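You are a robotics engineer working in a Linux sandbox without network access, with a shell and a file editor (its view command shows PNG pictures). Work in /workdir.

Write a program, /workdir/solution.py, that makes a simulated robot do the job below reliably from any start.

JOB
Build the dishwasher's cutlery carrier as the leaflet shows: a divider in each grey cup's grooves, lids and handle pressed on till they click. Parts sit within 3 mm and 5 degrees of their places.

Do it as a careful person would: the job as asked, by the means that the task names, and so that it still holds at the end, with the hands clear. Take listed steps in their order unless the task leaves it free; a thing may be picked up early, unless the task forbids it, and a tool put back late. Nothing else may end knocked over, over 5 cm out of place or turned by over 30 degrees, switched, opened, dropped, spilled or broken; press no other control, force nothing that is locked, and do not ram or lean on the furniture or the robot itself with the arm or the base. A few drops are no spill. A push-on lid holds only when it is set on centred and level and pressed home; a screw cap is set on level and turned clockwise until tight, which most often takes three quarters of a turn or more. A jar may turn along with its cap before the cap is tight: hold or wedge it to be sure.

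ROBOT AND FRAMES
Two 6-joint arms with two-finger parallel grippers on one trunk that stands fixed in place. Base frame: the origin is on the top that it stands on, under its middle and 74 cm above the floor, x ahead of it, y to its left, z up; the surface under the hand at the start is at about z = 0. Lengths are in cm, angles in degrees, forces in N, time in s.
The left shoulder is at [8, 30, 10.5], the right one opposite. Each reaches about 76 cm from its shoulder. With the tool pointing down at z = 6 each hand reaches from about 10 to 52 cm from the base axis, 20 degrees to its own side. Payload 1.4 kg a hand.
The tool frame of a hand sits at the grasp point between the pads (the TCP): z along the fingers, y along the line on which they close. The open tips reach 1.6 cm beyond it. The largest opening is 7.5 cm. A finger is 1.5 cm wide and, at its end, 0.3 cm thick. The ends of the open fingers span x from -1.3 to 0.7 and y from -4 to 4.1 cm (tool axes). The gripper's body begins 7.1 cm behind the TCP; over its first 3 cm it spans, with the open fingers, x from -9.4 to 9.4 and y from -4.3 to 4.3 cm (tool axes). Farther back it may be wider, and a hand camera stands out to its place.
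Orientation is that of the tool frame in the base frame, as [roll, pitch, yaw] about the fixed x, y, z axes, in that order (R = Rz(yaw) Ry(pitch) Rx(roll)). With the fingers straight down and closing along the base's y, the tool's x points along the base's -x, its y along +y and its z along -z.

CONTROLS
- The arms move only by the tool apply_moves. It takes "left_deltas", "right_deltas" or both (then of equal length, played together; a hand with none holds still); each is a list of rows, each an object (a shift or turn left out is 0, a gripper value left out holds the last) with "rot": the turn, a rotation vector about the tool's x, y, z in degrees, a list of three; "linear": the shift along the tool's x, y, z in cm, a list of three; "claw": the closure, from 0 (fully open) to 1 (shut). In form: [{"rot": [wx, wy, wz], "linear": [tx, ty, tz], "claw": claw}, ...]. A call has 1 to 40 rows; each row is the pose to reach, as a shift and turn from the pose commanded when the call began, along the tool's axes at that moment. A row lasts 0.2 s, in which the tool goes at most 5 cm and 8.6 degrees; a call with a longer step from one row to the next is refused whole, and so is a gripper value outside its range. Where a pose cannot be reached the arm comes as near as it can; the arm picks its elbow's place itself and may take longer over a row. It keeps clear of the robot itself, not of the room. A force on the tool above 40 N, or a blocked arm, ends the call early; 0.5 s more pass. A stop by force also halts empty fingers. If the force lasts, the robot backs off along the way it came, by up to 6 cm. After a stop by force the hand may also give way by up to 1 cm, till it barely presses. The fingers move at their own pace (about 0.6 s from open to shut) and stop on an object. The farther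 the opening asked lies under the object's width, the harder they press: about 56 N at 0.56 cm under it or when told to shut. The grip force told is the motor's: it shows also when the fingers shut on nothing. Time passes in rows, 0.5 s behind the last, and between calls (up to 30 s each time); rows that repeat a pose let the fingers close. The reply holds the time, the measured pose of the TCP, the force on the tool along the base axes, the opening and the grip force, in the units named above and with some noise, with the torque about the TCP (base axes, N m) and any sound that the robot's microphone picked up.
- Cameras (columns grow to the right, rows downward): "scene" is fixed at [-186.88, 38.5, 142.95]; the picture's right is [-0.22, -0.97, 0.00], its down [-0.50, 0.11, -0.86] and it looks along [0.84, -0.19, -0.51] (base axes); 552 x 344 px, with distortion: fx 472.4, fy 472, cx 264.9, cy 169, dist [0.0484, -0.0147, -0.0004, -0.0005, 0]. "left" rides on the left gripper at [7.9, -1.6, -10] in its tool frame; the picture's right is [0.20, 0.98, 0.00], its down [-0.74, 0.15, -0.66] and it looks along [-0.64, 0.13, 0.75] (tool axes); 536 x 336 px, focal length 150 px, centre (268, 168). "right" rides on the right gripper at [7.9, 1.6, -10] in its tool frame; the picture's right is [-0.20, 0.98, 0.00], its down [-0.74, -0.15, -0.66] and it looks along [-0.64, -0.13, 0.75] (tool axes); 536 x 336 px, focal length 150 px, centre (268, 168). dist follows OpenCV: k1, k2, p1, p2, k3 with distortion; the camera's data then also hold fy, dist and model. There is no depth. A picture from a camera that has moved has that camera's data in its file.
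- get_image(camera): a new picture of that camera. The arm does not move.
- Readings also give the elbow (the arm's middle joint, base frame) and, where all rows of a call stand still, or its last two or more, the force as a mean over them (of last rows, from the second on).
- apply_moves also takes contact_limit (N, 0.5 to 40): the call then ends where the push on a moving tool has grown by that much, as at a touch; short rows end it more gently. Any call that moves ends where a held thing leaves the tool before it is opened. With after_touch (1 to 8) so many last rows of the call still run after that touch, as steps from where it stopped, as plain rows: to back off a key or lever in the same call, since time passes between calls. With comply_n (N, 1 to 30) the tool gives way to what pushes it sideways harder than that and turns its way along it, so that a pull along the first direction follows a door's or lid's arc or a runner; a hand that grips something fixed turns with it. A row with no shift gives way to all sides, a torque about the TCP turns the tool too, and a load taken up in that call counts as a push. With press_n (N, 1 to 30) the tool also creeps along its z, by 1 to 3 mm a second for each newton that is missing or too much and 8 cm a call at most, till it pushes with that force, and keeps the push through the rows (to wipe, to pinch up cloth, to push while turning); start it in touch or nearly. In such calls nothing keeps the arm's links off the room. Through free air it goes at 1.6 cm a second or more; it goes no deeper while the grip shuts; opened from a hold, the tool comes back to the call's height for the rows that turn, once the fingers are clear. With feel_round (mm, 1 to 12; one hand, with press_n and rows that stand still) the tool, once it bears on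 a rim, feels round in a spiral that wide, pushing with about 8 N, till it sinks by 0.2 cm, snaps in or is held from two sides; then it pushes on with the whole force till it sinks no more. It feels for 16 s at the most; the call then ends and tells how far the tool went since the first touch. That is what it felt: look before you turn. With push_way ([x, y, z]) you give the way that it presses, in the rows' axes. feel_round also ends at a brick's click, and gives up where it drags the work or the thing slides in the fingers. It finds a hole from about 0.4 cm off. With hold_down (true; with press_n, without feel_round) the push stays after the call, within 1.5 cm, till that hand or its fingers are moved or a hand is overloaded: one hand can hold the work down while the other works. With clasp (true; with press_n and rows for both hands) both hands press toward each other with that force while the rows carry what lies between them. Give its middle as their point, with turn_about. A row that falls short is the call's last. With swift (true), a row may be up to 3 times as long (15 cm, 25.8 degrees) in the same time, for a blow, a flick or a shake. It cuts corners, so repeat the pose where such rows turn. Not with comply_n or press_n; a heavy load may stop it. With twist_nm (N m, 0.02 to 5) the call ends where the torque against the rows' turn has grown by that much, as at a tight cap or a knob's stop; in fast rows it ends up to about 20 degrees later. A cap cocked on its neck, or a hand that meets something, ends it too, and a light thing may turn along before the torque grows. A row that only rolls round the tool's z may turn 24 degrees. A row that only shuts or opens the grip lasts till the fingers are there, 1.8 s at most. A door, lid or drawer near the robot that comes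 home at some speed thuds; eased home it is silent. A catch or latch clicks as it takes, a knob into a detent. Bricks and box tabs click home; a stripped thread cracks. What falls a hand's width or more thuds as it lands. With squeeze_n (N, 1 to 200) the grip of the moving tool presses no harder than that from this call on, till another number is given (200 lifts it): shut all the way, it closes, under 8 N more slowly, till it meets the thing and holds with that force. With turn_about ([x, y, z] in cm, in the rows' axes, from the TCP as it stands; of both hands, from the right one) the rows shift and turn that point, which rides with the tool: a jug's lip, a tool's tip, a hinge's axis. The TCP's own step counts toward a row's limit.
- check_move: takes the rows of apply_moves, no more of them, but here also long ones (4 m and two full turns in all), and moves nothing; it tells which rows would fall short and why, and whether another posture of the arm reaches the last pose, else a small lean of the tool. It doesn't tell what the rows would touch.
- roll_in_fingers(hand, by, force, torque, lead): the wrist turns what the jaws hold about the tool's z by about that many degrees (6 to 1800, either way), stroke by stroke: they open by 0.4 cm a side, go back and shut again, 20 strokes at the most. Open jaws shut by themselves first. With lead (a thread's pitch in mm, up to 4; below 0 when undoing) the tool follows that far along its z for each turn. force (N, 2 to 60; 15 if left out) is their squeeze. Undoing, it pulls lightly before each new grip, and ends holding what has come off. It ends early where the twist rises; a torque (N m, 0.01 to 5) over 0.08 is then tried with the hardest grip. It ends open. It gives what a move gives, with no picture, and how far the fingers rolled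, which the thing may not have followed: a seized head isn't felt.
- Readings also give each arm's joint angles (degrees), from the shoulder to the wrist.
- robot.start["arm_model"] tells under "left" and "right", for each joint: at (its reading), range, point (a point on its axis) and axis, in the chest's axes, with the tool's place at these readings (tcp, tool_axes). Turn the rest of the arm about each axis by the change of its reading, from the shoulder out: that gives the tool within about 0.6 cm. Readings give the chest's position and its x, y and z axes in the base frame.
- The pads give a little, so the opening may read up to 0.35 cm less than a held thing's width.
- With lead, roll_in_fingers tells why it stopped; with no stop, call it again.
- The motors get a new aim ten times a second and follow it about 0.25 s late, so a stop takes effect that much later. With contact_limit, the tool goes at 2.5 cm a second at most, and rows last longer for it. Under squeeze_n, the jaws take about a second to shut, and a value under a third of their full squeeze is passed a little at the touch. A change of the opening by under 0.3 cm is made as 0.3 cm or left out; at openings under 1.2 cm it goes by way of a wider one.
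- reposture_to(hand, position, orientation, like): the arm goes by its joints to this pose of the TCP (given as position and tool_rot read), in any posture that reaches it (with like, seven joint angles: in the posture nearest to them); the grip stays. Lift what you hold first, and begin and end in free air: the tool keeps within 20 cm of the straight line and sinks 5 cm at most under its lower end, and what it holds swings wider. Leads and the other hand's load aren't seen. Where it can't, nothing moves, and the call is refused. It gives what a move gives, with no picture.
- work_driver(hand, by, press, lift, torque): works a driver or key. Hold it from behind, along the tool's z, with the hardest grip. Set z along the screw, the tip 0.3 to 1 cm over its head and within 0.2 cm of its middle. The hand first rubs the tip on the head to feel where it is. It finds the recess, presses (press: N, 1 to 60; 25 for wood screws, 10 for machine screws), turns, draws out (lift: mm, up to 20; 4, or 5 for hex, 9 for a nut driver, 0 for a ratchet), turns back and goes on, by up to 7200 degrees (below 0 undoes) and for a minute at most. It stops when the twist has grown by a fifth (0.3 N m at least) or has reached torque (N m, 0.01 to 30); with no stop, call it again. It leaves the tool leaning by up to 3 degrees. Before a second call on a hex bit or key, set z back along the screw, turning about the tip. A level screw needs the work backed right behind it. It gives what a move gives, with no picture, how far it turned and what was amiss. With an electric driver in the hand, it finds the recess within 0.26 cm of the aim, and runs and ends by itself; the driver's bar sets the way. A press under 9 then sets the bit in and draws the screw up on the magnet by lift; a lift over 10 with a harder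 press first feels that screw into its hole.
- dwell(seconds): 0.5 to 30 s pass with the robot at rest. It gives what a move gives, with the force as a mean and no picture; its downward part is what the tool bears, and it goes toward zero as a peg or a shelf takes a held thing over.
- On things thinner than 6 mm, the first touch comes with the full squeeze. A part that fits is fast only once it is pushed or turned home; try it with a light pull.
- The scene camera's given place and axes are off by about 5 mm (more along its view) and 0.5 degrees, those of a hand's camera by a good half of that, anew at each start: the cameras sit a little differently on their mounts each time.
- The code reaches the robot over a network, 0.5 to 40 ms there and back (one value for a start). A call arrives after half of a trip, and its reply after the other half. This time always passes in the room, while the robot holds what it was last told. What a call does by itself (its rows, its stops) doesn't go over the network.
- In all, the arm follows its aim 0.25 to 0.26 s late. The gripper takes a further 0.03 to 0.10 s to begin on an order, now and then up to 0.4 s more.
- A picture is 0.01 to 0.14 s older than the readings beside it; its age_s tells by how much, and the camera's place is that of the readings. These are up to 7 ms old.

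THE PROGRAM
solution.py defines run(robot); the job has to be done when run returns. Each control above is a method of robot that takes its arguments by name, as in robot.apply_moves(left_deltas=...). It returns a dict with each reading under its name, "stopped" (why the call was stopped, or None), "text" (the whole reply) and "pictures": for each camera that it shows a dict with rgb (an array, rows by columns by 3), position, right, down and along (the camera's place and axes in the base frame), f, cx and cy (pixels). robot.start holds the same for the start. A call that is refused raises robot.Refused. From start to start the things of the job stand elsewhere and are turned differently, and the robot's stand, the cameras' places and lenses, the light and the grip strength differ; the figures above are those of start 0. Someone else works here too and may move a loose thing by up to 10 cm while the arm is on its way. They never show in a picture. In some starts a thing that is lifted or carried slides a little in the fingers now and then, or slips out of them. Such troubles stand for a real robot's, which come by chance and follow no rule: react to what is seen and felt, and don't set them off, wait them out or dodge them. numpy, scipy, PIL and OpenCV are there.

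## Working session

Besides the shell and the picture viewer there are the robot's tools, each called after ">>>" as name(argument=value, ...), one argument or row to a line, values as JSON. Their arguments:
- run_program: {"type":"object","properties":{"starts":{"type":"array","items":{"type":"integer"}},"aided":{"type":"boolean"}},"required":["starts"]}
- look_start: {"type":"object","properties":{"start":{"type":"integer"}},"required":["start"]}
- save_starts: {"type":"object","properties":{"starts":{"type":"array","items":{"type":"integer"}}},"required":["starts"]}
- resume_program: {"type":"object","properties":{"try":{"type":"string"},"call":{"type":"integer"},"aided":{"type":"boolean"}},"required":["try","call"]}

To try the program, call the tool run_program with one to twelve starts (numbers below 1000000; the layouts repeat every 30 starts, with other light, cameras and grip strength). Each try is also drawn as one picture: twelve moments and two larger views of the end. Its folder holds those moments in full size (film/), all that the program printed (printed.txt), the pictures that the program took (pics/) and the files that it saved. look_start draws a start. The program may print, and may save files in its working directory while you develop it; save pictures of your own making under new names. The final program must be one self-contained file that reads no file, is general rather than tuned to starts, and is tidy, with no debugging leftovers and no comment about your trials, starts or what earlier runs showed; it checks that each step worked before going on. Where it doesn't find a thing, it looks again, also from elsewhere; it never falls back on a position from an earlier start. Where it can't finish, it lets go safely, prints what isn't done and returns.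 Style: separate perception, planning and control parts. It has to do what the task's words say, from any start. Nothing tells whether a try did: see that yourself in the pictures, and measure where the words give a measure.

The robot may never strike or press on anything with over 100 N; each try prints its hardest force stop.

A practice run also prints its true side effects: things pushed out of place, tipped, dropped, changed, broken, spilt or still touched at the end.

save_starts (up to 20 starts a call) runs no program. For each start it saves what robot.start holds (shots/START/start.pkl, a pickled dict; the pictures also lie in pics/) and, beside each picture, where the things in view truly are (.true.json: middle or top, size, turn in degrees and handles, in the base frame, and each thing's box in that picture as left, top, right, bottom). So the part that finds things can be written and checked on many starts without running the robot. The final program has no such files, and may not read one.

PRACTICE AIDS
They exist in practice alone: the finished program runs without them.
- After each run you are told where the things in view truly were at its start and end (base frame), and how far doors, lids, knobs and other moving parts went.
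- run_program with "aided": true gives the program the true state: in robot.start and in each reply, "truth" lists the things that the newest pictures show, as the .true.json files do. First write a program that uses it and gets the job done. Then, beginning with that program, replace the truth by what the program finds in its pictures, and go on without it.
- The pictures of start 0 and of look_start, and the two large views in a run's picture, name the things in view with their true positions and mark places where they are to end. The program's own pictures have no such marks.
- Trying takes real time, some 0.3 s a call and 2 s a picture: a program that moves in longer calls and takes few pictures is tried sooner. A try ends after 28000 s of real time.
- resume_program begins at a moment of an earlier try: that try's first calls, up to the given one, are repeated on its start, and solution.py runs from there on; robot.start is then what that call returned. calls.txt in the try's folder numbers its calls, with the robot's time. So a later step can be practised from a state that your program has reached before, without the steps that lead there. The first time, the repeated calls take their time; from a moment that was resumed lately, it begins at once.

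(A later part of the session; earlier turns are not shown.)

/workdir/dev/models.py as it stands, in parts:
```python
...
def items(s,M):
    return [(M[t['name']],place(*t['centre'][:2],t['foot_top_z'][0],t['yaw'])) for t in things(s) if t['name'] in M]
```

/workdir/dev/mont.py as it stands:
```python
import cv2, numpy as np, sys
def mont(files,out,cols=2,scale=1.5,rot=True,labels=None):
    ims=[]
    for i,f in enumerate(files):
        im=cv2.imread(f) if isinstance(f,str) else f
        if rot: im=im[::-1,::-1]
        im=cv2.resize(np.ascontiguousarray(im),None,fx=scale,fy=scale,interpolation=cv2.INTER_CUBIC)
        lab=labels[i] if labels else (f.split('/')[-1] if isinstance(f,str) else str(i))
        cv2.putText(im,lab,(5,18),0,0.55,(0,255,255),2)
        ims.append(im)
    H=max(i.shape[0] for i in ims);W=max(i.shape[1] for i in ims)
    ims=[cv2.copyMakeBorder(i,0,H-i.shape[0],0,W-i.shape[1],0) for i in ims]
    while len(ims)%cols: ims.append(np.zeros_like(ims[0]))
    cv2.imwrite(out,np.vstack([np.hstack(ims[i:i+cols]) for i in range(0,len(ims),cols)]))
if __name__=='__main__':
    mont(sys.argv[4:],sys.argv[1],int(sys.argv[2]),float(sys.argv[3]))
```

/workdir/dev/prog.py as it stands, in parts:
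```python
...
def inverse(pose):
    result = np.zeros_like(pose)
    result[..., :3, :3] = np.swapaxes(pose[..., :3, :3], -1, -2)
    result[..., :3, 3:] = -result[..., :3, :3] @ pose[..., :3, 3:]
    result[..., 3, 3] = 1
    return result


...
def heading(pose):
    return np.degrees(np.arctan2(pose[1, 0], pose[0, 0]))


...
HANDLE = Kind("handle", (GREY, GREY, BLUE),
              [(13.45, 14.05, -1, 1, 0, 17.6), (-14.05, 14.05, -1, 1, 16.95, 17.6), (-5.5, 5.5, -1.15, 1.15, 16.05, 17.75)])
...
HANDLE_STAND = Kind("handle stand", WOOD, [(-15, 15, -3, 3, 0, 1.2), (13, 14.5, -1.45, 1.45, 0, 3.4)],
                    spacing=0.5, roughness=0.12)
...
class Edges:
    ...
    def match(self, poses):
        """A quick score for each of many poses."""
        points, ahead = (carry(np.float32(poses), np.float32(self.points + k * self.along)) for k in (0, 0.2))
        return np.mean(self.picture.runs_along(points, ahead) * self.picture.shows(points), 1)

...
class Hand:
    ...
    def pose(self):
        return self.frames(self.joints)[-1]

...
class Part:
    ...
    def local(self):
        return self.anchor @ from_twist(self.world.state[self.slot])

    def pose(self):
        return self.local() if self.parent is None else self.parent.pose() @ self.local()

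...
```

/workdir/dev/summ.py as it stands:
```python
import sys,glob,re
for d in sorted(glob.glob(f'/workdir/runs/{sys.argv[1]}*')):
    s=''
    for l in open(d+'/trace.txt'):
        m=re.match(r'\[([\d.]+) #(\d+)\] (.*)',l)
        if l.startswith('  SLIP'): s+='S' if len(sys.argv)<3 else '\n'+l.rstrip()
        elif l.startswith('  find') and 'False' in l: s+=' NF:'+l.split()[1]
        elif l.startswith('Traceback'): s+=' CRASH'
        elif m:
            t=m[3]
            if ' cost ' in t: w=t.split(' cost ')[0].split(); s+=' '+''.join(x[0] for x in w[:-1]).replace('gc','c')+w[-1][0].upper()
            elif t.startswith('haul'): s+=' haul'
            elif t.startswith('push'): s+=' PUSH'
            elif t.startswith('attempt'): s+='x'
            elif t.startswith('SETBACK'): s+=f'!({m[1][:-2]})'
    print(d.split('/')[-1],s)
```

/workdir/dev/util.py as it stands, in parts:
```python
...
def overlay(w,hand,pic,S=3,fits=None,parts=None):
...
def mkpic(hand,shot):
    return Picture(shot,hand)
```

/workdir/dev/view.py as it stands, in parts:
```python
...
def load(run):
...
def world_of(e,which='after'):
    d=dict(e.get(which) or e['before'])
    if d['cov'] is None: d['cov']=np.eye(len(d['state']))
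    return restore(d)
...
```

```bash
cd /workdir && python3 dev/summ.py 013; for s in 54; do echo == $s; awk '/\] handle/{f=1} f' runs/013_start$s/trace.txt | cut -c1-230 | head -90; done
```

```text
013_start32  cL cL cL cLx dR dR dR slR haul!(375)!(375)!(375)!(375)!(375)!(375)!(375)!(375)!(375)!(375)
013_start33  cR cR cL cL cR dR dR haul dR slR slR slR mlLSxxSxSSx!(544) mlL!(553) mlL mlLSxxSSxx!(666) mlL haul hRxxxx!(800) hRx
013_start37  cL cL cR cR dR haul dR dR slR slR slR mlL hRxxxx!(585) hR!(589) hR!(589) hR!(589) hR!(589) hR!(589) hR!(589) hR!(589) hR!(589) hR!(589) hR
013_start40  cR cR cR cR cR haul dR dR dR slR slR slR mlR hRSx
013_start44  cL cL cL cL dR dR dRxx slR slR slR mlL hR
013_start49  cRxx cR cL cR cR dR mlL haul dR dR slR slR slR mlLx hRx
013_start50  cR cL cRS cL dR dR slL!(315) haul dR slR slR slR slR mlR hR
013_start54  cR cR cR cR haul dR dR dR slR slR slR mlL hRSxxSxx!(592) hR!(596) hR!(596) hR!(596) hR!(596) hR!(596) hR!(596) hR!(596) hR!(596) hR!(596) hR
== 54
[507.2 #280] handle right cost 6.50 [ 3.5  0.  16.7] [-1  1]
   #281 t=509.7 r rows=10 {} [ 22.81 -63.49  20.88] F [-0.1 -0.5  0.6] w 5.00 
  pic99 #282 t=509.7 r jump 0.12 0.40  handle0:0.57/238/0.64 e=[-0.64 -0.28 -0.06] 0.1 tilt 0.3/0 others 0.60 0.76 0.81 0.00 0.00
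   #283 t=511.4 r rows=5 {} [ 24.06 -63.43  19.73] F [-0.3 -0.9  1.4] w 5.00 
  pic100 #284 t=511.4 r jump 0.10 0.16  handle0:0.58/232/0.61 e=[-0.64 -0.26 -0.06] 0.2 tilt 0.3/0 others 0.57 0.68 0.85 0.00 0.00
   #285 t=513.1 r rows=5 {} [ 26.34 -63.29  17.76] F [-0.3 -0.4  0.8] w 5.00 
   #286 t=514.6 r rows=1 {'squeeze_n': 40} [ 26.35 -63.17  17.83] F [-0.4 -1.1  0.6] w 2.38 
[514.6 #286] width 2.38
   #287 t=516.2 r rows=5 {} [ 26.32 -63.04  20.6 ] F [-0.7  0.7 -1.3] w 2.38 
  pic101 #288 t=516.2 r jump 0.14 0.45  handle0:0.59/184/0.36 BAD e=[-0.65 -0.17 -0.01] -2.1 tilt 0.3/0 others 0.57 0.66 0.85 0.00 0.00
   #289 t=521.8 r rows=25 {} [26.78 -7.14 21.43] F [1.  0.3 1. ] w 2.38 
  pic102 #290 t=521.8 r jump 0.06 0.29  handle0:0.53/173/0.35 BAD e=[-1.17 -0.46 -0.11] -2.8 tilt 14.4/15 frame0:0.00/0/0.00 BAD e=[-0.99 -0.17  0.  ] -0.3 tilt 0.0/0 others 0.00 0.78 0.00 0.78
   #291 t=524.5 r rows=9 {} [18.97 -6.24 21.3 ] F [-0.2  0.4 -2.9] w 2.38 
   #293 t=528.5 l rows=16 {} [28.7   6.95 17.54] F [0.6 0.7 0.2] w 3.17 
  pic104 #294 t=528.5 r jump 0.05 0.18  handle0:0.55/131/0.24 BAD e=[-1.09 -0.48 -0.17] -2.0 tilt 15.6/16 frame0:0.60/32/0.04 e=[-0.89 -0.19  0.01] -0.1 tilt 0.0/0 others 0.78 0.44 0.63 0.75
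  pic105 #295 t=528.5 l jump 0.46 0.42  handle0:0.78/143/0.26 e=[-1.03  0.02 -0.21] -1.3 tilt 15.9/16 frame0:0.68/92/0.14 e=[-0.92 -0.23  0.01] 0.0 tilt 0.0/0 others 0.72 0.96 0.89 0.87
   #296 t=530.1 r rows=4 {} [19.46 -6.86 20.33] F [-0.3 -0.2  0.4] w 2.38 
   #297 t=531.1 r rows=2 {} [19.49 -6.83 20.28] F [ 0.3  0.7 -1.1] w 2.38 
  pic106 #298 t=531.1 r jump 0.03 0.09  handle0:0.49/106/0.22 e=[-0.9  -0.09 -0.19] -1.1 tilt 15.6/16 frame0:0.67/38/0.06 e=[-0.86 -0.23  0.01] 0.0 tilt 0.0/0 others 0.79 0.67 0.41 0.75
  pic107 #299 t=531.1 l jump 0.02 0.06  handle0:0.66/154/0.29 e=[-0.88 -0.06 -0.17] -1.2 tilt 15.6/16 frame0:0.73/97/0.15 e=[-0.86 -0.23  0.01] 0.0 tilt 0.0/0 others 0.80 0.95 0.89 0.87
   #300 t=532.3 r rows=2 {} [19.5  -6.94 20.25] F [-0.2  0.3 -1.4] w 2.38 
   #301 t=533.3 r rows=2 {} [19.5  -6.74 20.67] F [-0.6 -0.2 -1.3] w 2.38 
   #302 t=538.6 r rows=24 {} [19.53 -6.78 19.66] F [ 1.2  0.8 -1.6] w 2.38 
   #303 t=543.2 r rows=20 {} [23.83 -7.21 20.29] F [-0.4  1.1  3.7] w 2.34 
  pic108 #304 t=543.2 r jump 0.08 0.14  handle0:0.56/109/0.24 e=[-0.78  0.04 -0.2 ] -0.6 tilt 0.5/0 frame0:0.00/0/0.00 BAD e=[-0.85 -0.22  0.01] -0.0 tilt 0.0/0 others 0.80 0.98 0.00 0.77
  SLIP handle0 [ 0.36  0.18  0.37  0.46 -0.77  0.48]
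  pic109 #305 t=543.2 l jump 0.04 0.15  handle0:0.74/96/0.32 e=[-0.86  0.29  0.16] 0.2 tilt 1.0/0 frame0:0.76/94/0.15 e=[-0.85 -0.23  0.01] 0.1 tilt 0.0/0 others 0.74 0.87 0.87 0.81
[543.2 #305] level 2.45 3.61 [ 0.47 -0.1   3.38 -0.23 -0.93  0.11]
[543.2 #305] attempt failed
   #306 t=545.5 r rows=7 {} [19.26 -7.06 21.16] F [ 0.5 -0.1 -0.4] w 2.34 
  pic110 #307 t=545.5 r jump 0.05 0.23  handle0:0.59/115/0.25 BAD e=[-0.89  0.23  0.06] 0.2 tilt 15.5/16 frame0:0.68/38/0.05 e=[-0.78 -0.25  0.01] 0.6 tilt 0.0/0 others 0.78 0.69 0.52 0.74
  pic111 #308 t=545.5 l jump 0.01 0.12  handle0:0.73/138/0.26 e=[-0.98  0.01  0.4 ] -1.0 tilt 15.6/16 frame0:0.80/98/0.14 e=[-0.78 -0.23  0.01] 0.3 tilt 0.0/0 others 0.78 0.85 0.83 0.86
   #309 t=547.1 r rows=4 {} [19.72 -6.99 19.86] F [-0.3  0.4  0.6] w 2.34 
  pic112 #310 t=547.1 r jump 0.05 0.20  handle0:0.49/120/0.23 BAD e=[-0.94 -0.02  0.48] -0.6 tilt 15.7/16 frame0:0.66/40/0.06 e=[-0.75 -0.23  0.01] 0.3 tilt 0.0/0 others 0.76 0.64 0.50 0.68
  pic113 #311 t=547.1 l jump 0.00 0.02  handle0:0.69/153/0.29 e=[-0.93 -0.    0.4 ] -0.8 tilt 15.7/16 frame0:0.74/94/0.14 e=[-0.76 -0.23  0.01] 0.3 tilt 0.0/0 others 0.80 0.94 0.86 0.88
   #312 t=548.4 r rows=2 {} [19.76 -6.96 19.84] F [ 0.2  0.1 -0.7] w 2.34 
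   #313 t=553.8 r rows=24 {} [19.89 -7.05 19.81] F [-1.   1.4  2. ] w 2.34 
   #314 t=558.3 r rows=20 {} [24.12 -7.2  20.32] F [-0.8  0.4  5.5] w 2.38 
  pic114 #315 t=558.3 r jump 0.10 0.24  handle0:0.34/120/0.23 BAD e=[-0.71  0.24  0.28] -0.7 tilt 2.2/1 frame0:0.00/0/0.00 BAD e=[-0.77 -0.14  0.01] 0.3 tilt 0.0/0 others 0.79 0.00 0.00 0.79
  pic115 #316 t=558.3 l jump 0.01 0.06  handle0:0.64/98/0.32 e=[-0.75 -0.1   0.14] -0.2 tilt 2.5/1 frame0:0.77/94/0.14 e=[-0.77 -0.14  0.01] 0.3 tilt 0.0/0 others 0.74 0.88 0.84 0.81
[558.3 #316] level 2.45 3.89 [-0.27 -0.82  3.47 -1.93  1.65 -0.51]
[558.3 #316] attempt failed
   #317 t=560.8 r rows=8 {} [19.3  -7.04 21.49] F [ 0.6 -0.9 -0.3] w 2.38 
  pic116 #318 t=560.8 r jump 0.03 0.13  handle0:0.64/147/0.28 e=[-0.66  0.02 -0.23] -0.1 tilt 15.7/15 frame0:0.67/24/0.03 BAD e=[-0.8  -0.11  0.01] 0.2 tilt 0.0/0 others 0.58 0.78 0.69 0.75
  pic117 #319 t=560.8 l jump 0.01 0.04  handle0:0.75/138/0.26 e=[-0.63  0.1  -0.23] -0.4 tilt 15.8/15 frame0:0.77/93/0.14 e=[-0.78 -0.15  0.01] 0.2 tilt 0.0/0 others 0.82 0.89 0.84 0.87
   #320 t=562.4 r rows=4 {} [19.6  -6.87 20.37] F [ 0.1  0.1 -0.3] w 2.38 
  pic118 #321 t=562.4 r jump 0.01 0.09  handle0:0.60/128/0.25 BAD e=[-0.62  0.09 -0.18] 0.3 tilt 16.1/15 frame0:0.65/38/0.05 e=[-0.75 -0.16  0.01] 0.3 tilt 0.0/0 others 0.77 0.65 0.48 0.74
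  pic119 #322 t=562.4 l jump 0.01 0.03  handle0:0.73/153/0.29 e=[-0.62  0.09 -0.19] 0.1 tilt 16.0/15 frame0:0.75/96/0.15 e=[-0.75 -0.15  0.01] 0.3 tilt 0.0/0 others 0.81 0.95 0.86 0.86
   #323 t=563.6 r rows=2 {} [19.59 -6.89 20.66] F [ 0.6  0.7 -0.4] w 2.38 
   #324 t=569.4 r rows=26 {} [19.59 -6.79 19.92] F [0.  0.  0.3] w 2.38 
   #325 t=573.9 r rows=20 {} [23.89 -7.08 20.09] F [0.4 1.2 2.4] w 2.38 
  pic120 #326 t=573.9 r jump 0.12 0.25  handle0:0.51/125/0.24 e=[-0.69  0.16 -0.2 ] -0.4 tilt 0.5/1 frame0:0.00/0/0.00 BAD e=[-0.76 -0.16  0.01] 0.3 tilt 0.0/0 others 0.00 0.79 0.00 0.77
  SLIP handle0 [-0.14  0.08  0.54  0.33  1.    0.66]
  pic121 #327 t=573.9 l jump 0.02 0.02  handle0:0.71/75/0.34 e=[-0.72  0.18  0.33] 0.4 tilt 1.1/1 frame0:0.75/98/0.15 e=[-0.76 -0.16  0.01] 0.4 tilt 0.0/0 others 0.74 0.89 0.88 0.83
[573.9 #327] level 2.45 3.71 [ 0.1  -0.27  3.45 -0.36  1.05  1.05]
[573.9 #327] attempt failed
   #328 t=576.3 r rows=7 {} [19.33 -7.08 21.18] F [-0.6  0.6  0.1] w 2.38 
  pic122 #329 t=576.3 r jump 0.04 0.19  handle0:0.72/145/0.26 e=[-0.66 -0.24 -0.13] 0.5 tilt 15.6/15 frame0:0.63/30/0.04 e=[-0.75 -0.19  0.01] 0.6 tilt 0.0/0 others 0.77 0.75 0.52 0.75
  pic123 #330 t=576.3 l jump 0.00 0.02  handle0:0.57/144/0.26 e=[-0.65 -0.34 -0.1 ] 0.3 tilt 15.5/15 frame0:0.76/100/0.15 e=[-0.73 -0.15  0.01] 0.5 tilt 0.0/0 others 0.80 0.93 0.86 0.87
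   #331 t=578.0 r rows=4 {} [19.54 -6.52 20.26] F [ 0.2 -0.9 -2.3] w 2.38 
  pic124 #332 t=578.0 r jump 0.04 0.10  handle0:0.69/130/0.25 e=[-0.67 -0.3  -0.15] 0.3 tilt 16.1/16 frame0:0.64/38/0.05 e=[-0.73 -0.16  0.01] 0.5 tilt 0.0/0 others 0.78 0.67 0.51 0.74
  pic125 #333 t=578.0 l jump 0.01 0.02  handle0:0.54/155/0.29 e=[-0.65 -0.26 -0.16] 0.1 tilt 16.1/16 frame0:0.75/97/0.15 e=[-0.73 -0.16  0.01] 0.4 tilt 0.1/0 others 0.76 0.94 0.87 0.87
   #334 t=579.4 r rows=2 {} [19.66 -6.6  20.81] F [-0.1  2.   0.1] w 2.38 
   #335 t=580.3 r rows=2 {} [19.59 -6.47 20.43] F [ 0.2  0.7 -1. ] w 2.38 
   #336 t=586.1 r rows=26 {} [19.58 -6.63 19.74] F [ 0.1  0.7 -0.3] w 2.38 
   #337 t=590.6 r rows=20 {} [23.82 -6.9  19.9 ] F [-0.9  0.  -1.1] w 2.38 
  pic126 #338 t=590.6 r jump 0.06 0.21  handle0:0.64/123/0.23 e=[-0.66 -0.3  -0.16] 0.5 tilt 0.3/0 frame0:0.00/0/0.00 BAD e=[-0.73 -0.25  0.01] 0.4 tilt 0.1/0 others 0.79 0.00 0.00 0.79
  pic127 #339 t=590.6 l jump 0.02 0.04  handle0:0.65/95/0.33 e=[-0.65 -0.17  0.15] 0.6 tilt 0.7/0 frame0:0.70/98/0.15 e=[-0.74 -0.24  0.01] 0.4 tilt 0.1/0 others 0.79 0.81 0.84 0.84
[590.6 #339] level 2.45 3.15 [ 0.08 -0.12  2.97 -0.25  0.74  0.13]
[590.6 #339] attempt failed
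   #340 t=592.8 r rows=7 {} [19.23 -6.89 21.45] F [ 0.4 -0.1 -0.6] w 2.38 
[592.8 #340] SETBACK Setback('the handle does not go in')
   #341 t=596.7 l rows=16 {} [24.18 38.31 25.93] F [ 0.1 -1.2 -1.6] w 3.17 
[596.7 #341] handle right cost 1.21 [ 3.05  0.01 16.4 ] [-1  1]
[596.7 #341] SETBACK Setback('no free way for the right arm')
[596.7 #341] handle right cost 1.93 [ 3.05  0.01 16.4 ] [1 1]
[596.7 #341] SETBACK Setback('no free way for the right arm')
[596.7 #341] handle right cost 1.21 [ 3.05  0.01 16.4 ] [1 1]
[596.7 #341] SETBACK Setback('no free way for the right arm')
[596.7 #341] handle right cost 1.21 [ 3.05  0.01 16.4 ] [1 1]
[596.7 #341] SETBACK Setback('no free way for the right arm')
[596.7 #341] handle right cost 1.93 [ 3.05  0.01 16.4 ] [1 1]
[596.7 #341] SETBACK Setback('no free way for the right arm')
[596.7 #341] handle right cost 1.21 [ 3.05  0.01 16.4 ] [1 1]
[596.7 #341] SETBACK Setback('no free way for the right arm')
[596.7 #341] handle right cost 1.21 [ 3.05  0.01 16.4 ] [1 1]
[596.7 #341] SETBACK Setback('no free way for the right arm')
[596.7 #341] handle right cost 1.93 [ 3.05  0.01 16.4 ] [1 1]
[596.7 #341] SETBACK Setback('no free way for the right arm')
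[596.7 #341] handle right cost 1.21 [ 3.05  0.01 16.4 ] [1 1]
```

```bash
cd /workdir/dev && python3 view.py 013_start54 "[106,107,108,109]" 2 2 None o && python3 -c "
import cv2; im=cv2.imread('m.png'); print(im.shape)"
```

```text
(1344, 2144, 3)
```

View /workdir/dev/m.png

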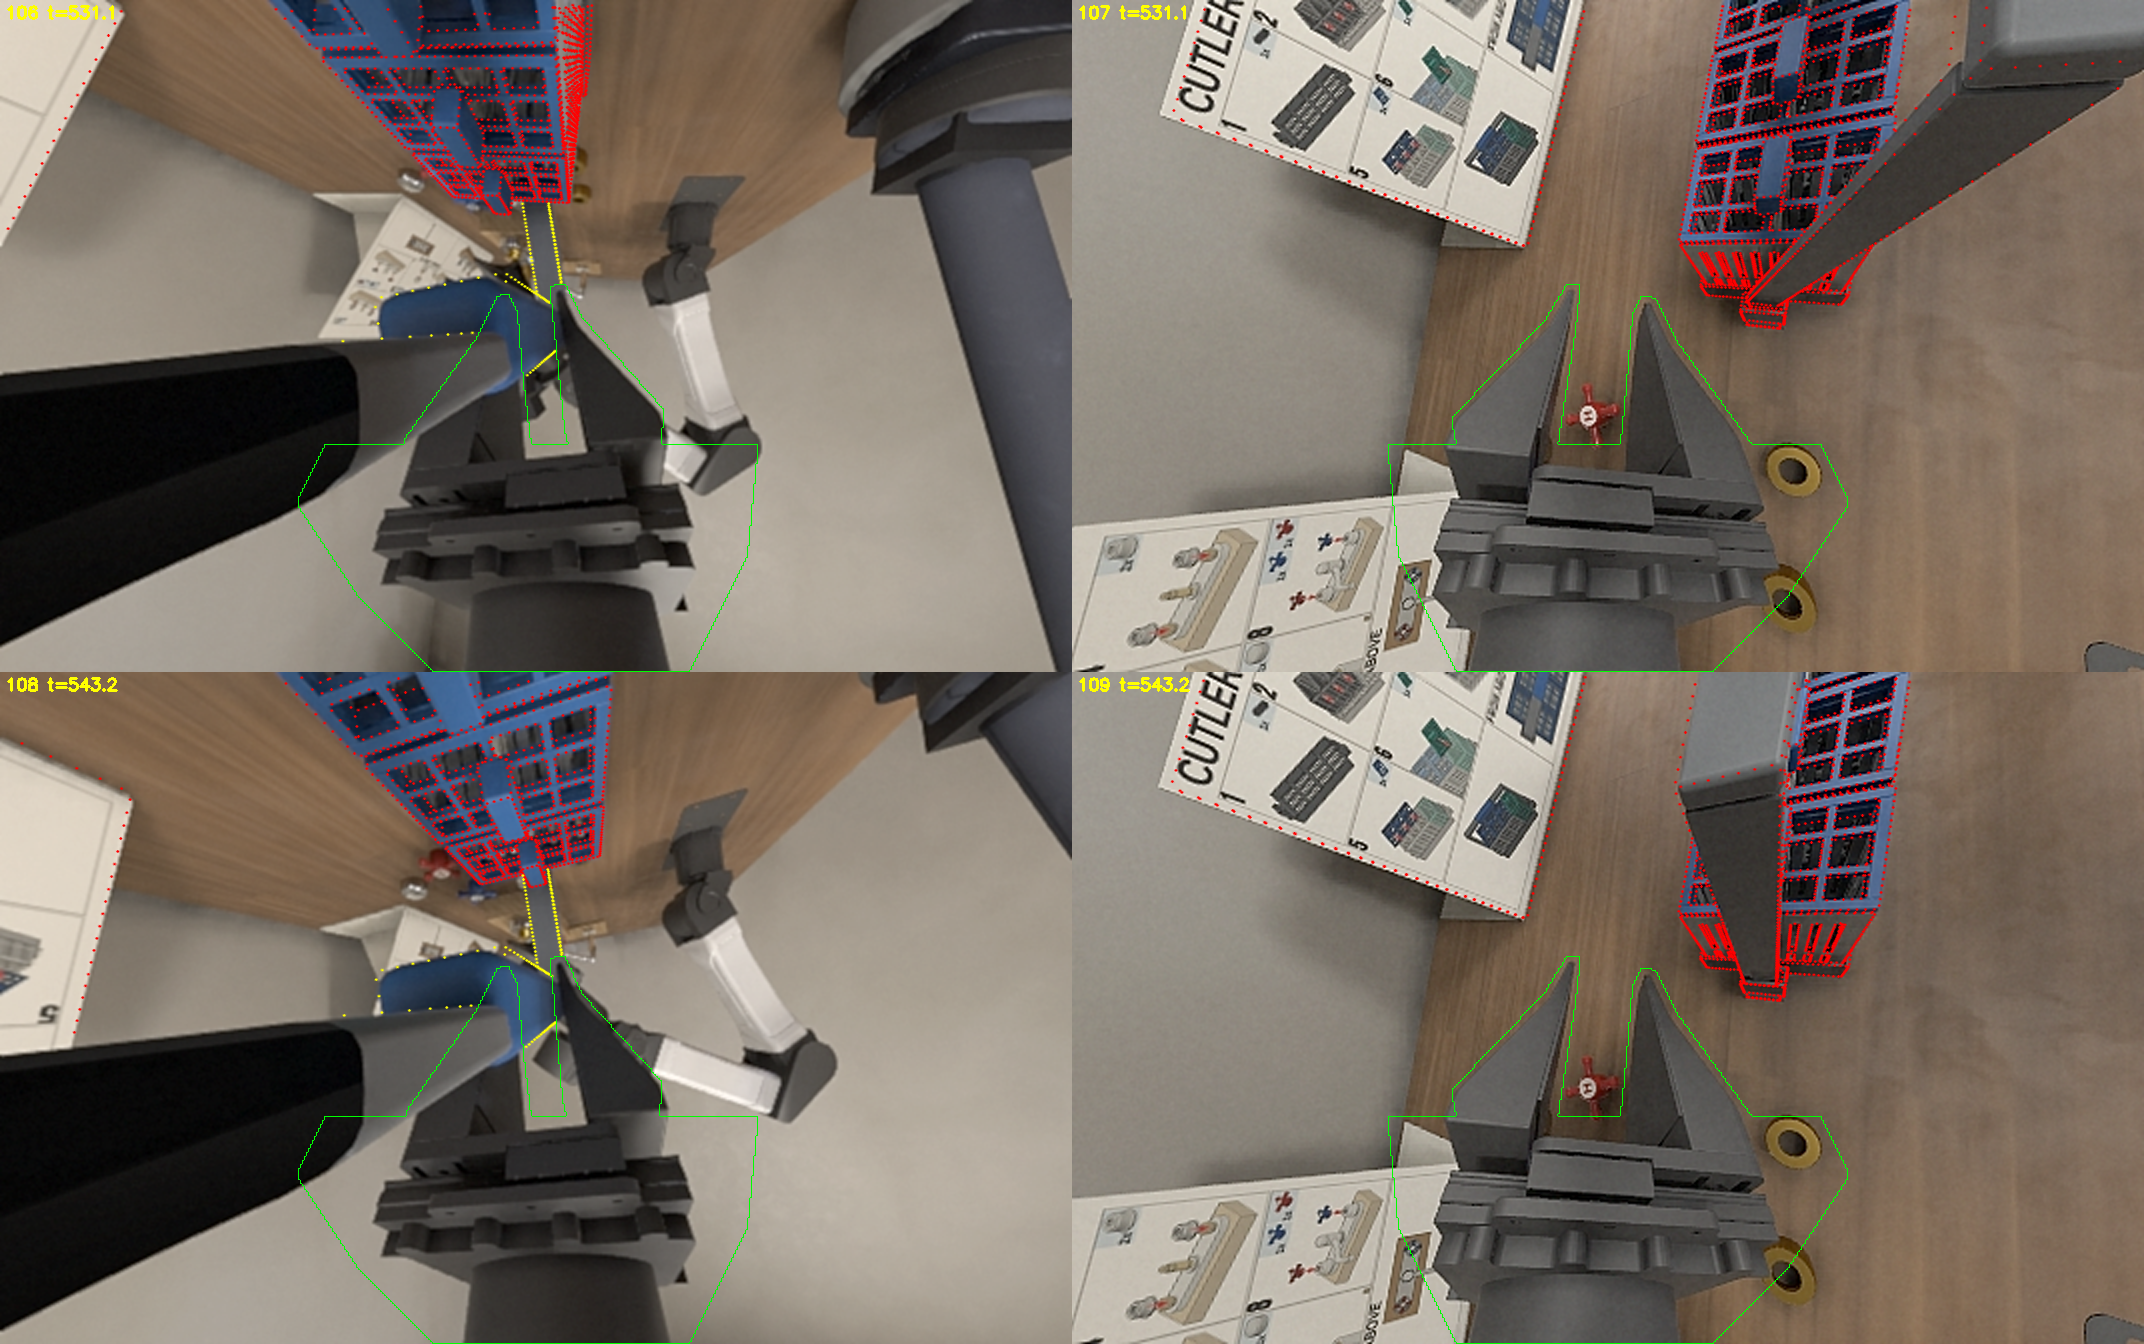

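```bash
cd /workdir/dev && cat > t_h.py <<'EOF'
from view import *
import glob
ims=[];labs=[]
for s in sys.argv[2:]:
    P=load(f'{sys.argv[1]}_start{s}')
    got=[]
    for i,e in enumerate(P):
        if 'after' not in e: continue
        w=world_of(e); H=[p for p in w.stock if p.kind is HANDLE][0]
        if isinstance(H.parent,Hand) and e['h']!=H.parent.side and got==[]:
            got=[i+1,i+2]
            g=inverse(H.local()); 
            print(s,i,H.parent.side,'grip',g[:3,3].round(2),'pitch %.0f'%np.degrees(np.arcsin(abs(g[0,2]))),'frame',w.stock[0].pose()[:2,3].round(1),'%.0f'%heading(w.stock[0].pose()),'stand',[ (p.pose()[:2,3].round(1),round(heading(p.pose()))) for p in w.stock if p.kind is HANDLE_STAND])
    for i in got:
        e=P[i]; w=world_of(e); h=w.hands[e['h']]; pic=mkpic(h,e['pic']); ims.append(overlay(w,h,pic,1)); labs.append(f'{s} {i}')
mont(ims,'/workdir/dev/m.png',4,1,rot=False,labels=labs)
EOF
python3 t_h.py 013 33 37 40 44 49 50; sed -n 1,60p util.py
```

```text
33 162 right grip [-0.02 -0.07 16.6 ] pitch 30 frame [23.1 -9.7] 88 stand [(array([ 35.7, -44.2]), 2)]
37 105 right grip [-0.41  0.05 16.21] pitch 36 frame [ 21.8 -10.7] 86 stand [(array([ 28.4, -52.4]), 7)]
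40 110 right grip [ 0.07 -0.06 16.51] pitch 43 frame [ 22.  -10.7] 86 stand [(array([ 33.2, -65.3]), 4)]
44 115 right grip [ 0.26 -0.03 16.16] pitch 30 frame [ 23.5 -13. ] 62 stand [(array([ 34.4, -45. ]), 3)]
49 128 right grip [-0.   -0.06 16.77] pitch 31 frame [ 22.2 -11. ] 85 stand [(array([ 27.9, -54.1]), -7)]
50 116 right grip [ 0.1  -0.08 16.33] pitch 30 frame [ 21.2 -10.3] 66 stand [(array([ 39.9, -43. ]), -4)]
import os; os.environ['OMP_NUM_THREADS']='1'; os.environ['OPENBLAS_NUM_THREADS']='1'
import sys,pickle,time,numpy as np,cv2
sys.path.insert(0,'/workdir/dev')
from prog import *
from mont import mont
np.set_printoptions(precision=2,suppress=True,linewidth=200)
KIND={'cutlery cup':GREY_CUP,'small-parts cup':GREEN_CUP,'slotted lid':BLUE_LID,'mesh lid':GREEN_LID,'divider':DIVIDER,'carrier frame':FRAME,'carrier handle':HANDLE,'divider stand':DIVIDER_STAND,'handle stand':HANDLE_STAND}
def tpose(t): return shift(*t['centre'][:2],t['foot_top_z'][0])@turn('z',t['yaw'])
def overlay(w,hand,pic,S=3,fits=None,parts=None):
    im=cv2.resize(np.ascontiguousarray((255*(pic.rgb[...,::-1]/255.)**.8).astype(np.uint8)),None,fx=S,fy=S,interpolation=cv2.INTER_CUBIC)
    sc=w.screens(hand)
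    for p,T in sc.items():
        if parts and p not in parts: continue
        e=Edges.in_view(pic,p.kind.fine,T,[(k.kind.plain,v) for k,v in sc.items() if k is not p],2000)
        for u,v in (pic.project(carry(T,e.points))+.5)*S-.5: cv2.circle(im,(int(u*8),int(v*8)),6,(0,255,255) if p.parent is hand else (0,0,255),-1,cv2.LINE_AA,3)
    c,_=cv2.findContours(cv2.resize(pic.blind,None,fx=S,fy=S),cv2.RETR_LIST,cv2.CHAIN_APPROX_SIMPLE); cv2.drawContours(im,c,-1,(0,255,0),1)
    return im
def mkpic(hand,shot):
    return Picture(shot,hand)
```

View /workdir/dev/m.png

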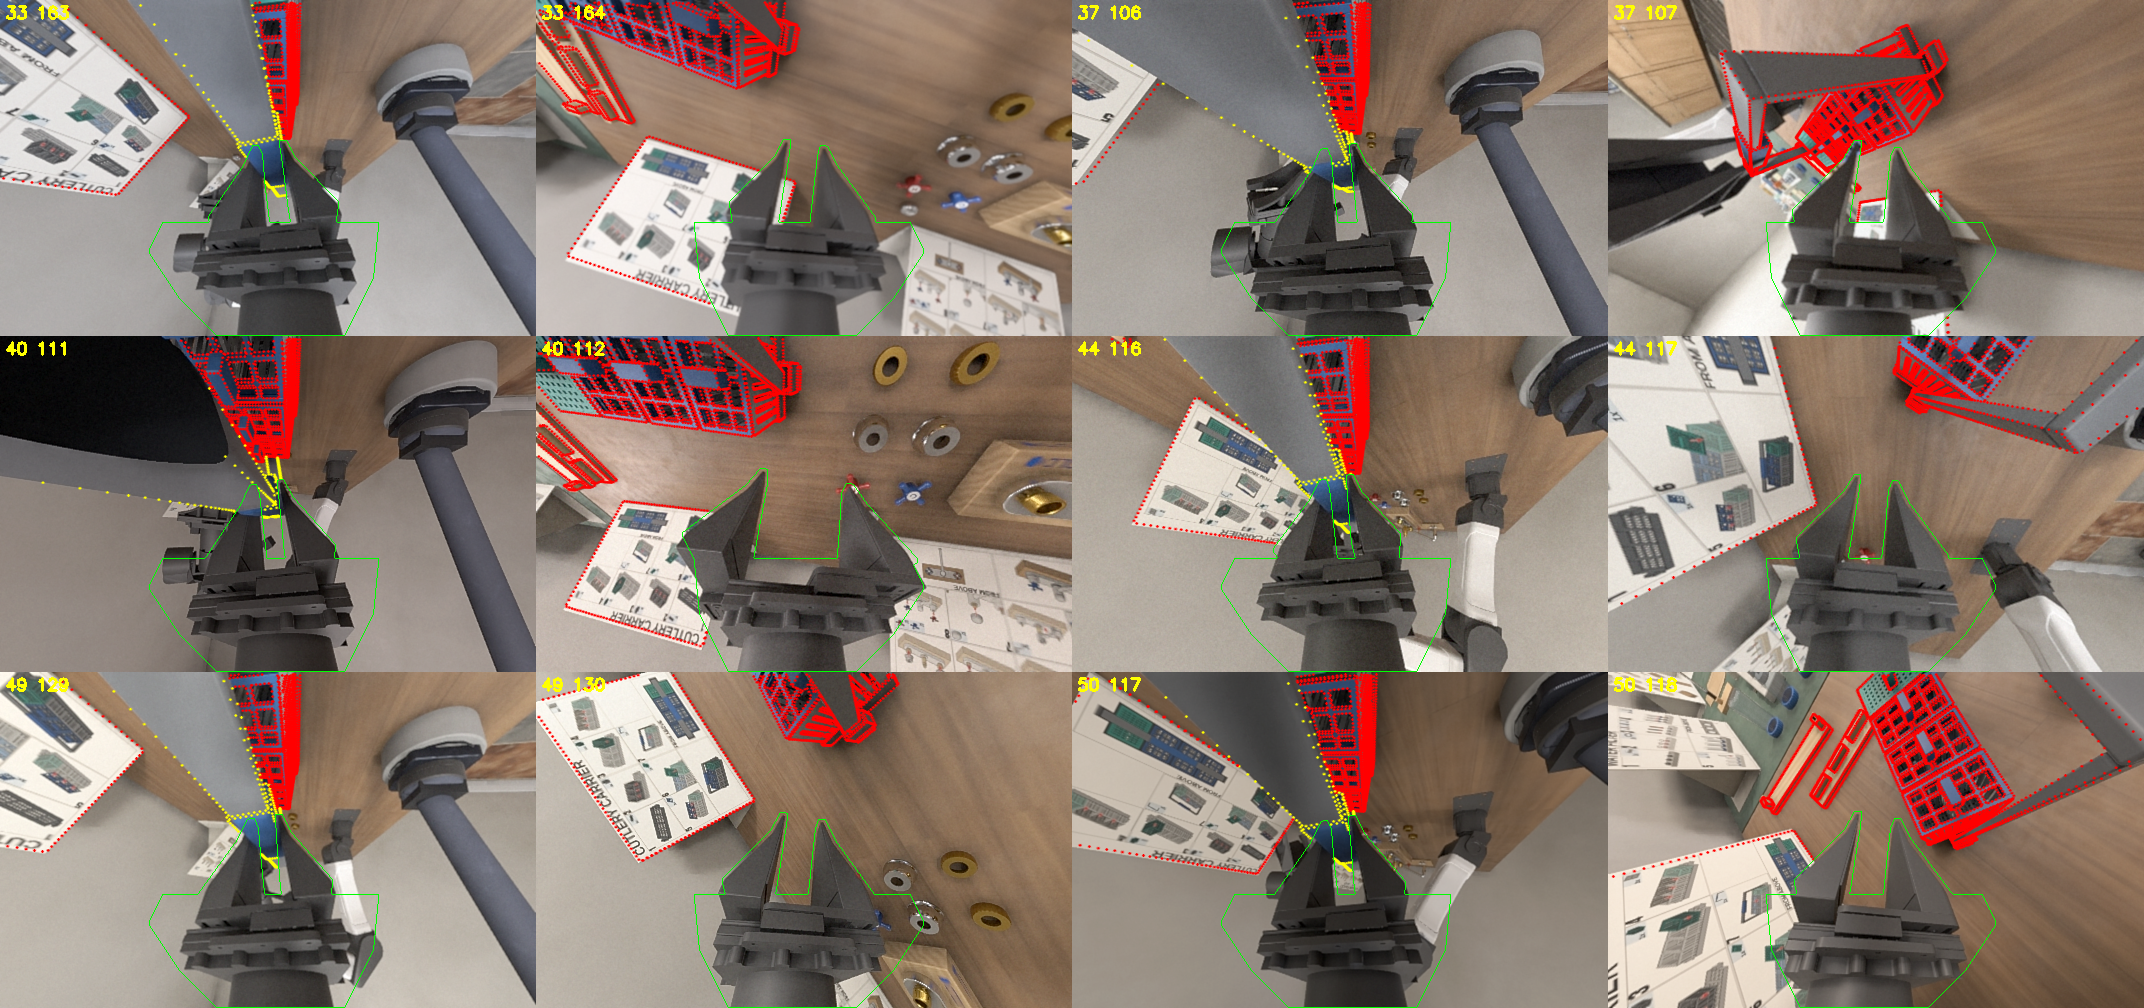

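```bash
cd /workdir && awk '/\] mesh lid/{f=1} f' runs/013_start33/trace.txt | grep -v "rows=[0-9] " | cut -c1-215 | head -48
```

```text
[470.4 #279] mesh lid left cost 2.78 [0.  0.  2.8] [1 1]
   #280 t=474.4 l rows=17 {} [40.25  6.96  6.95] F [0.5 0.  1.1] w 3.24 
  pic97 #281 t=474.4 l jump 0.18 0.50  mesh_lid0:0.63/190/1.00 e=[ 0.27  0.13 -0.01] 0.3 tilt 0.0/0 others 0.66 0.62 0.36 0.28 0.78
  pic98 #283 t=476.2 l jump 0.04 0.13  mesh_lid0:0.66/198/1.00 e=[ 0.26  0.15 -0.01] 0.3 tilt 0.0/0 others 0.21 0.38 0.60 0.00 0.60
[479.5 #285] width 1.12
  pic99 #287 t=481.4 l jump 0.22 0.43  mesh_lid0:0.69/156/0.74 e=[ 0.61 -0.09 -0.02] 0.7 tilt 1.6/0 others 0.21 0.41 0.46 0.34 0.69
   #288 t=485.6 l rows=16 {} [ 20.16 -18.21  15.4 ] F [ 1.  -1.7  1.3] w 1.12 
  SLIP frame0 [-0.68  1.75  0.01  0.    0.   12.17]
  pic100 #289 t=485.6 l jump 0.23 0.27  mesh_lid0:0.61/153/0.72 e=[ 0.07 -0.02  0.09] 0.5 tilt 8.3/10 green_cup0:0.45/240/0.33 e=[ 0.11  0.09 -0.04] 0.2 tilt 0.0/0 others 0.00 0.00 0.62 0.68
  pic101 #291 t=488.1 l jump 0.22 0.51  mesh_lid0:0.64/149/0.72 e=[ 0.4  -0.04  0.06] 0.5 tilt 8.0/9 green_cup0:0.58/133/0.18 e=[ 0.4   0.17 -0.04] 0.1 tilt 0.0/0 others 0.88 0.00 0.63 0.00
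   #293 t=493.4 l rows=18 {} [ 20.71 -19.32  13.04] F [ 0.8  4.  -1.4] w 1.12 
  pic102 #294 t=493.4 l jump 0.03 0.14  mesh_lid0:0.81/113/0.66 e=[ 0.41  0.23 -0.01] -0.1 tilt 2.3/2 green_cup0:0.56/60/0.11 e=[ 0.45  0.18 -0.04] 0.3 tilt 0.0/0 others 0.76 0.00 0.63 0.00
[493.4 #294] level -0.00 0.45 [-0.01  0.03  0.33 -0.21  2.3  -0.41]
[493.4 #294] attempt failed
  pic103 #296 t=495.3 l jump 0.11 0.12  mesh_lid0:0.64/154/0.72 e=[0.32 0.02 0.11] 0.3 tilt 7.0/8 green_cup0:0.69/264/0.28 e=[ 0.36  0.17 -0.04] 0.1 tilt 0.0/0 others 0.00 0.00 0.65 0.00
  pic104 #299 t=497.8 l jump 0.12 0.25  mesh_lid0:0.65/148/0.72 e=[0.69 0.02 0.07] 0.0 tilt 8.4/10 green_cup0:0.58/140/0.20 e=[ 0.65  0.24 -0.04] 0.2 tilt 0.0/0 others 0.62 0.00 0.62 0.00
   #301 t=503.0 l rows=18 {} [ 20.89 -19.22  13.51] F [-0.6  2.4 -0.7] w 1.12 
  pic105 #302 t=503.0 l jump 0.18 0.24  mesh_lid0:0.73/122/0.72 e=[ 0.62  0.19 -0.04] 0.1 tilt 3.7/3 green_cup0:0.57/53/0.11 e=[ 0.58  0.31 -0.04] -0.0 tilt 0.0/0 others 0.00 0.00 0.63 0.00
[503.0 #302] level 0.00 1.02 [ 0.02 -0.25  0.8  -0.72  3.61  0.19]
[503.0 #302] attempt failed
   #305 t=509.3 r rows=17 {} [ 30.97 -23.63  22.95] F [-0.1  0.1 -0.3] w 5.20 
  pic107 #306 t=509.3 l jump 0.18 0.40  mesh_lid0:0.62/154/0.72 e=[ 0.38 -0.06  0.01] -0.2 tilt 6.3/8 green_cup0:0.74/283/0.31 e=[ 0.34  0.3  -0.04] -0.5 tilt 0.0/0 others 0.00 0.00 0.67 0.57
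  pic108 #307 t=509.3 r jump 0.17 0.69  mesh_lid0:0.70/46/0.64 e=[ 0.35 -0.06 -0.01] -0.0 tilt 6.3/8 green_cup0:0.49/69/0.36 e=[ 0.28  0.33 -0.04] -0.3 tilt 0.0/0 others 0.62 0.51 0.62 0.64
  pic109 #309 t=511.5 l jump 0.14 0.29  mesh_lid0:0.66/152/0.71 e=[ 0.66  0.   -0.02] -0.1 tilt 8.5/10 green_cup0:0.59/172/0.23 e=[ 0.63  0.39 -0.04] 0.1 tilt 0.0/0 others 0.00 0.72 0.64 0.00
  pic110 #310 t=511.5 r jump 0.02 0.11  mesh_lid0:0.68/47/0.65 e=[ 0.58 -0.14  0.36] -0.5 tilt 11.4/10 green_cup0:0.41/53/0.15 BAD e=[ 0.22  0.35 -0.04] -0.5 tilt 0.0/0 others 0.62 0.52 0.56 0.59
   #313 t=518.0 l rows=18 {} [ 20.56 -19.38  13.01] F [ 0.1  0.9 -0.4] w 1.12 
  SLIP slotted_lid2 [ 0.03 -0.03 -0.38  0.35  0.05 -0.33]
  pic111 #314 t=518.0 l jump 0.46 0.68  mesh_lid0:0.77/50/0.61 e=[ 0.25  0.3  -0.57] -1.0 tilt 2.0/1 green_cup0:0.72/35/0.19 e=[ 0.24  0.11 -0.04] -0.3 tilt 0.0/0 others 0.83 0.00 0.64 0.00
  pic112 #315 t=518.0 r jump 0.01 0.05  mesh_lid0:0.70/100/0.50 e=[ 0.34  0.98 -0.37] -0.9 tilt 3.9/1 green_cup0:0.46/81/0.39 e=[ 0.6  -0.42 -0.04] 0.8 tilt 0.0/0 others 0.58 0.56 0.54 0.58
[518.0 #315] level 0.00 0.18 [ 1.37  0.31 -0.03 -0.64 -3.85 -1.69]
[518.0 #315] attempt failed
  SLIP slotted_lid2 [ 0.04  0.31  0.3  -0.02  0.52 -1.11]
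  pic113 #317 t=521.1 l jump 0.16 0.32  mesh_lid0:0.56/155/0.75 e=[ 0.25 -0.02 -0.14] -0.4 tilt 11.2/11 green_cup0:0.69/305/0.42 e=[ 0.7  -0.12 -0.04] 1.4 tilt 0.0/0 others 0.25 0.00 0.62 0.53
  pic114 #318 t=521.1 r jump 0.02 0.15  mesh_lid0:0.70/46/0.63 e=[ 0.23 -0.01 -0.2 ] -0.2 tilt 11.3/11 green_cup0:0.57/53/0.23 e=[ 0.65 -0.09 -0.04] 1.3 tilt 0.0/0 others 0.58 0.56 0.62 0.56
  pic115 #320 t=523.3 l jump 0.11 0.27  mesh_lid0:0.65/153/0.72 e=[ 0.5  -0.22 -0.02] 0.3 tilt 7.0/8 green_cup0:0.71/186/0.29 e=[ 0.86  0.01 -0.04] 1.3 tilt 0.0/0 others 0.79 0.00 0.61 0.00
  pic116 #321 t=523.3 r jump 0.02 0.04  mesh_lid0:0.71/71/0.60 e=[ 0.41 -0.12  0.01] 0.1 tilt 6.7/8 green_cup0:0.54/39/0.11 e=[ 0.4   0.07 -0.04] 0.8 tilt 0.1/0 others 0.60 0.62 0.54 0.47
   #324 t=530.2 l rows=20 {} [ 20.9  -19.42  13.46] F [-0.6  2.   1.9] w 1.12 
  pic117 #325 t=530.2 l jump 0.14 0.20  mesh_lid0:0.73/122/0.71 e=[-0.01 -0.17 -0.07] -1.2 tilt 3.8/2 green_cup0:0.46/59/0.14 e=[ 0.4  -0.03 -0.04] 0.8 tilt 0.0/0 others 0.00 0.83 0.67 0.00
  SLIP green_cup0 [-0.13 -0.16 -1.33  1.15 -2.96  2.9 ]
  pic118 #326 t=530.2 r jump 0.02 0.04  mesh_lid0:0.64/106/0.56 e=[ 0.03 -0.86 -1.37] -1.0 tilt 2.9/2 green_cup0:0.66/58/0.31 e=[ 0.67 -0.36 -1.38] 3.6 tilt 3.2/0 others 0.61 0.56 0.54 0.50
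[530.2 #326] level 1.52 1.09 [-0.21  0.42  0.73 -1.35  5.82 -2.56]
   #327 t=533.9 l rows=12 {} [ 20.96 -19.12  13.03] F [ 0.4 -1.1 11. ] w 1.12 
   #328 t=536.7 l rows=11 {} [ 20.95 -19.03  12.69] F [-1.4 -0.3 15.1] w 1.12 
[542.8 #331] attempt failed
[544.5 #332] SETBACK Setback('the mesh lid does not go in')
   #333 t=548.7 r rows=17 {} [ 24.19 -38.3   25.97] F [ 0.   0.4 -0.3] w 5.20 stops so far: 1
[548.7 #333] mesh lid left cost 1.68 [0.79 0.03 4.12] [1 1]
  pic119 #335 t=549.7 l jump 0.05 0.07  mesh_lid0:0.64/141/0.52 e=[ 0.37 -0.25 -0.09] 0.2 tilt 4.7/4 green_cup0:0.24/67/0.07 BAD e=[ 0.9  -0.39 -1.38] 3.8 tilt 3.2/0 others 0.64 0.00 0.64 0.00
```

```bash
cd /workdir && cat > dev/lev.py <<'EOF'
import sys,glob,re,collections,numpy as np
D=collections.defaultdict(list)
for d in sorted(glob.glob(f'/workdir/runs/{sys.argv[1]}*')):
    k=None
    for l in open(d+'/trace.txt'):
        m=re.match(r'\[([\d.]+) #(\d+)\] (.*)',l)
        if not m: continue
        t=m[3]
        if ' cost ' in t: w=t.split(' cost ')[0].split(); k=w[-2]+w[-1][0].upper()
        if t.startswith('level'):
            a,b=map(float,t.split()[1:3]); D[k,round(a,1)+0].append(b-a)
for k,v in sorted(D.items()): print(k,len(v),' '.join('%.2f'%x for x in sorted(v)))
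EOF
python3 dev/lev.py 013
```

```text
('cupL', 1.6) 14 -0.31 -0.26 -0.22 -0.21 -0.10 -0.07 -0.07 -0.05 -0.01 0.04 0.05 0.07 0.11 0.76
('cupR', 1.6) 21 -0.11 -0.10 -0.09 -0.07 -0.04 -0.03 0.01 0.01 0.04 0.04 0.04 0.05 0.06 0.06 0.07 0.10 0.15 0.18 0.40 0.56 0.59
('dividerR', 7.8) 26 -0.06 -0.04 -0.04 -0.03 -0.01 -0.01 0.00 0.00 0.00 0.01 0.01 0.02 0.02 0.04 0.05 0.05 0.06 0.06 0.07 0.07 0.09 0.09 0.15 0.16 0.87 1.13
('dividerR', 8.8) 23 -0.11 -0.07 -0.06 -0.06 -0.06 -0.06 -0.04 -0.04 -0.03 -0.02 -0.02 -0.01 -0.01 0.00 0.01 0.01 0.05 0.05 0.07 0.07 0.09 0.11 0.15
('dividerR', 8.9) 3 -0.07 -0.03 -0.03
('handleR', 1.6) 8 -0.09 -0.01 0.01 0.03 0.04 0.39 0.58 1.03
('handleR', 2.5) 20 0.02 0.08 0.23 0.24 0.33 0.33 0.36 0.37 0.41 0.44 0.46 0.70 0.84 0.90 0.99 1.16 1.26 1.44 1.57 1.94
('lidL', -1.1) 1 1.67
('lidL', 0.0) 12 0.18 0.25 0.26 0.28 0.35 0.37 0.45 0.79 1.02 1.18 2.05 2.14
('lidL', 1.5) 1 -0.43
('lidR', 0.0) 24 0.05 0.05 0.09 0.10 0.11 0.11 0.12 0.12 0.12 0.13 0.14 0.14 0.14 0.15 0.15 0.16 0.16 0.17 0.18 0.18 0.20 0.20 0.25 0.26
```

```bash
cd /workdir/dev && python3 view.py 013_start33 "[109,110,111,112,117,118]" 3 2 "(130,0,410,200)" o
```

```text
(no output)
```

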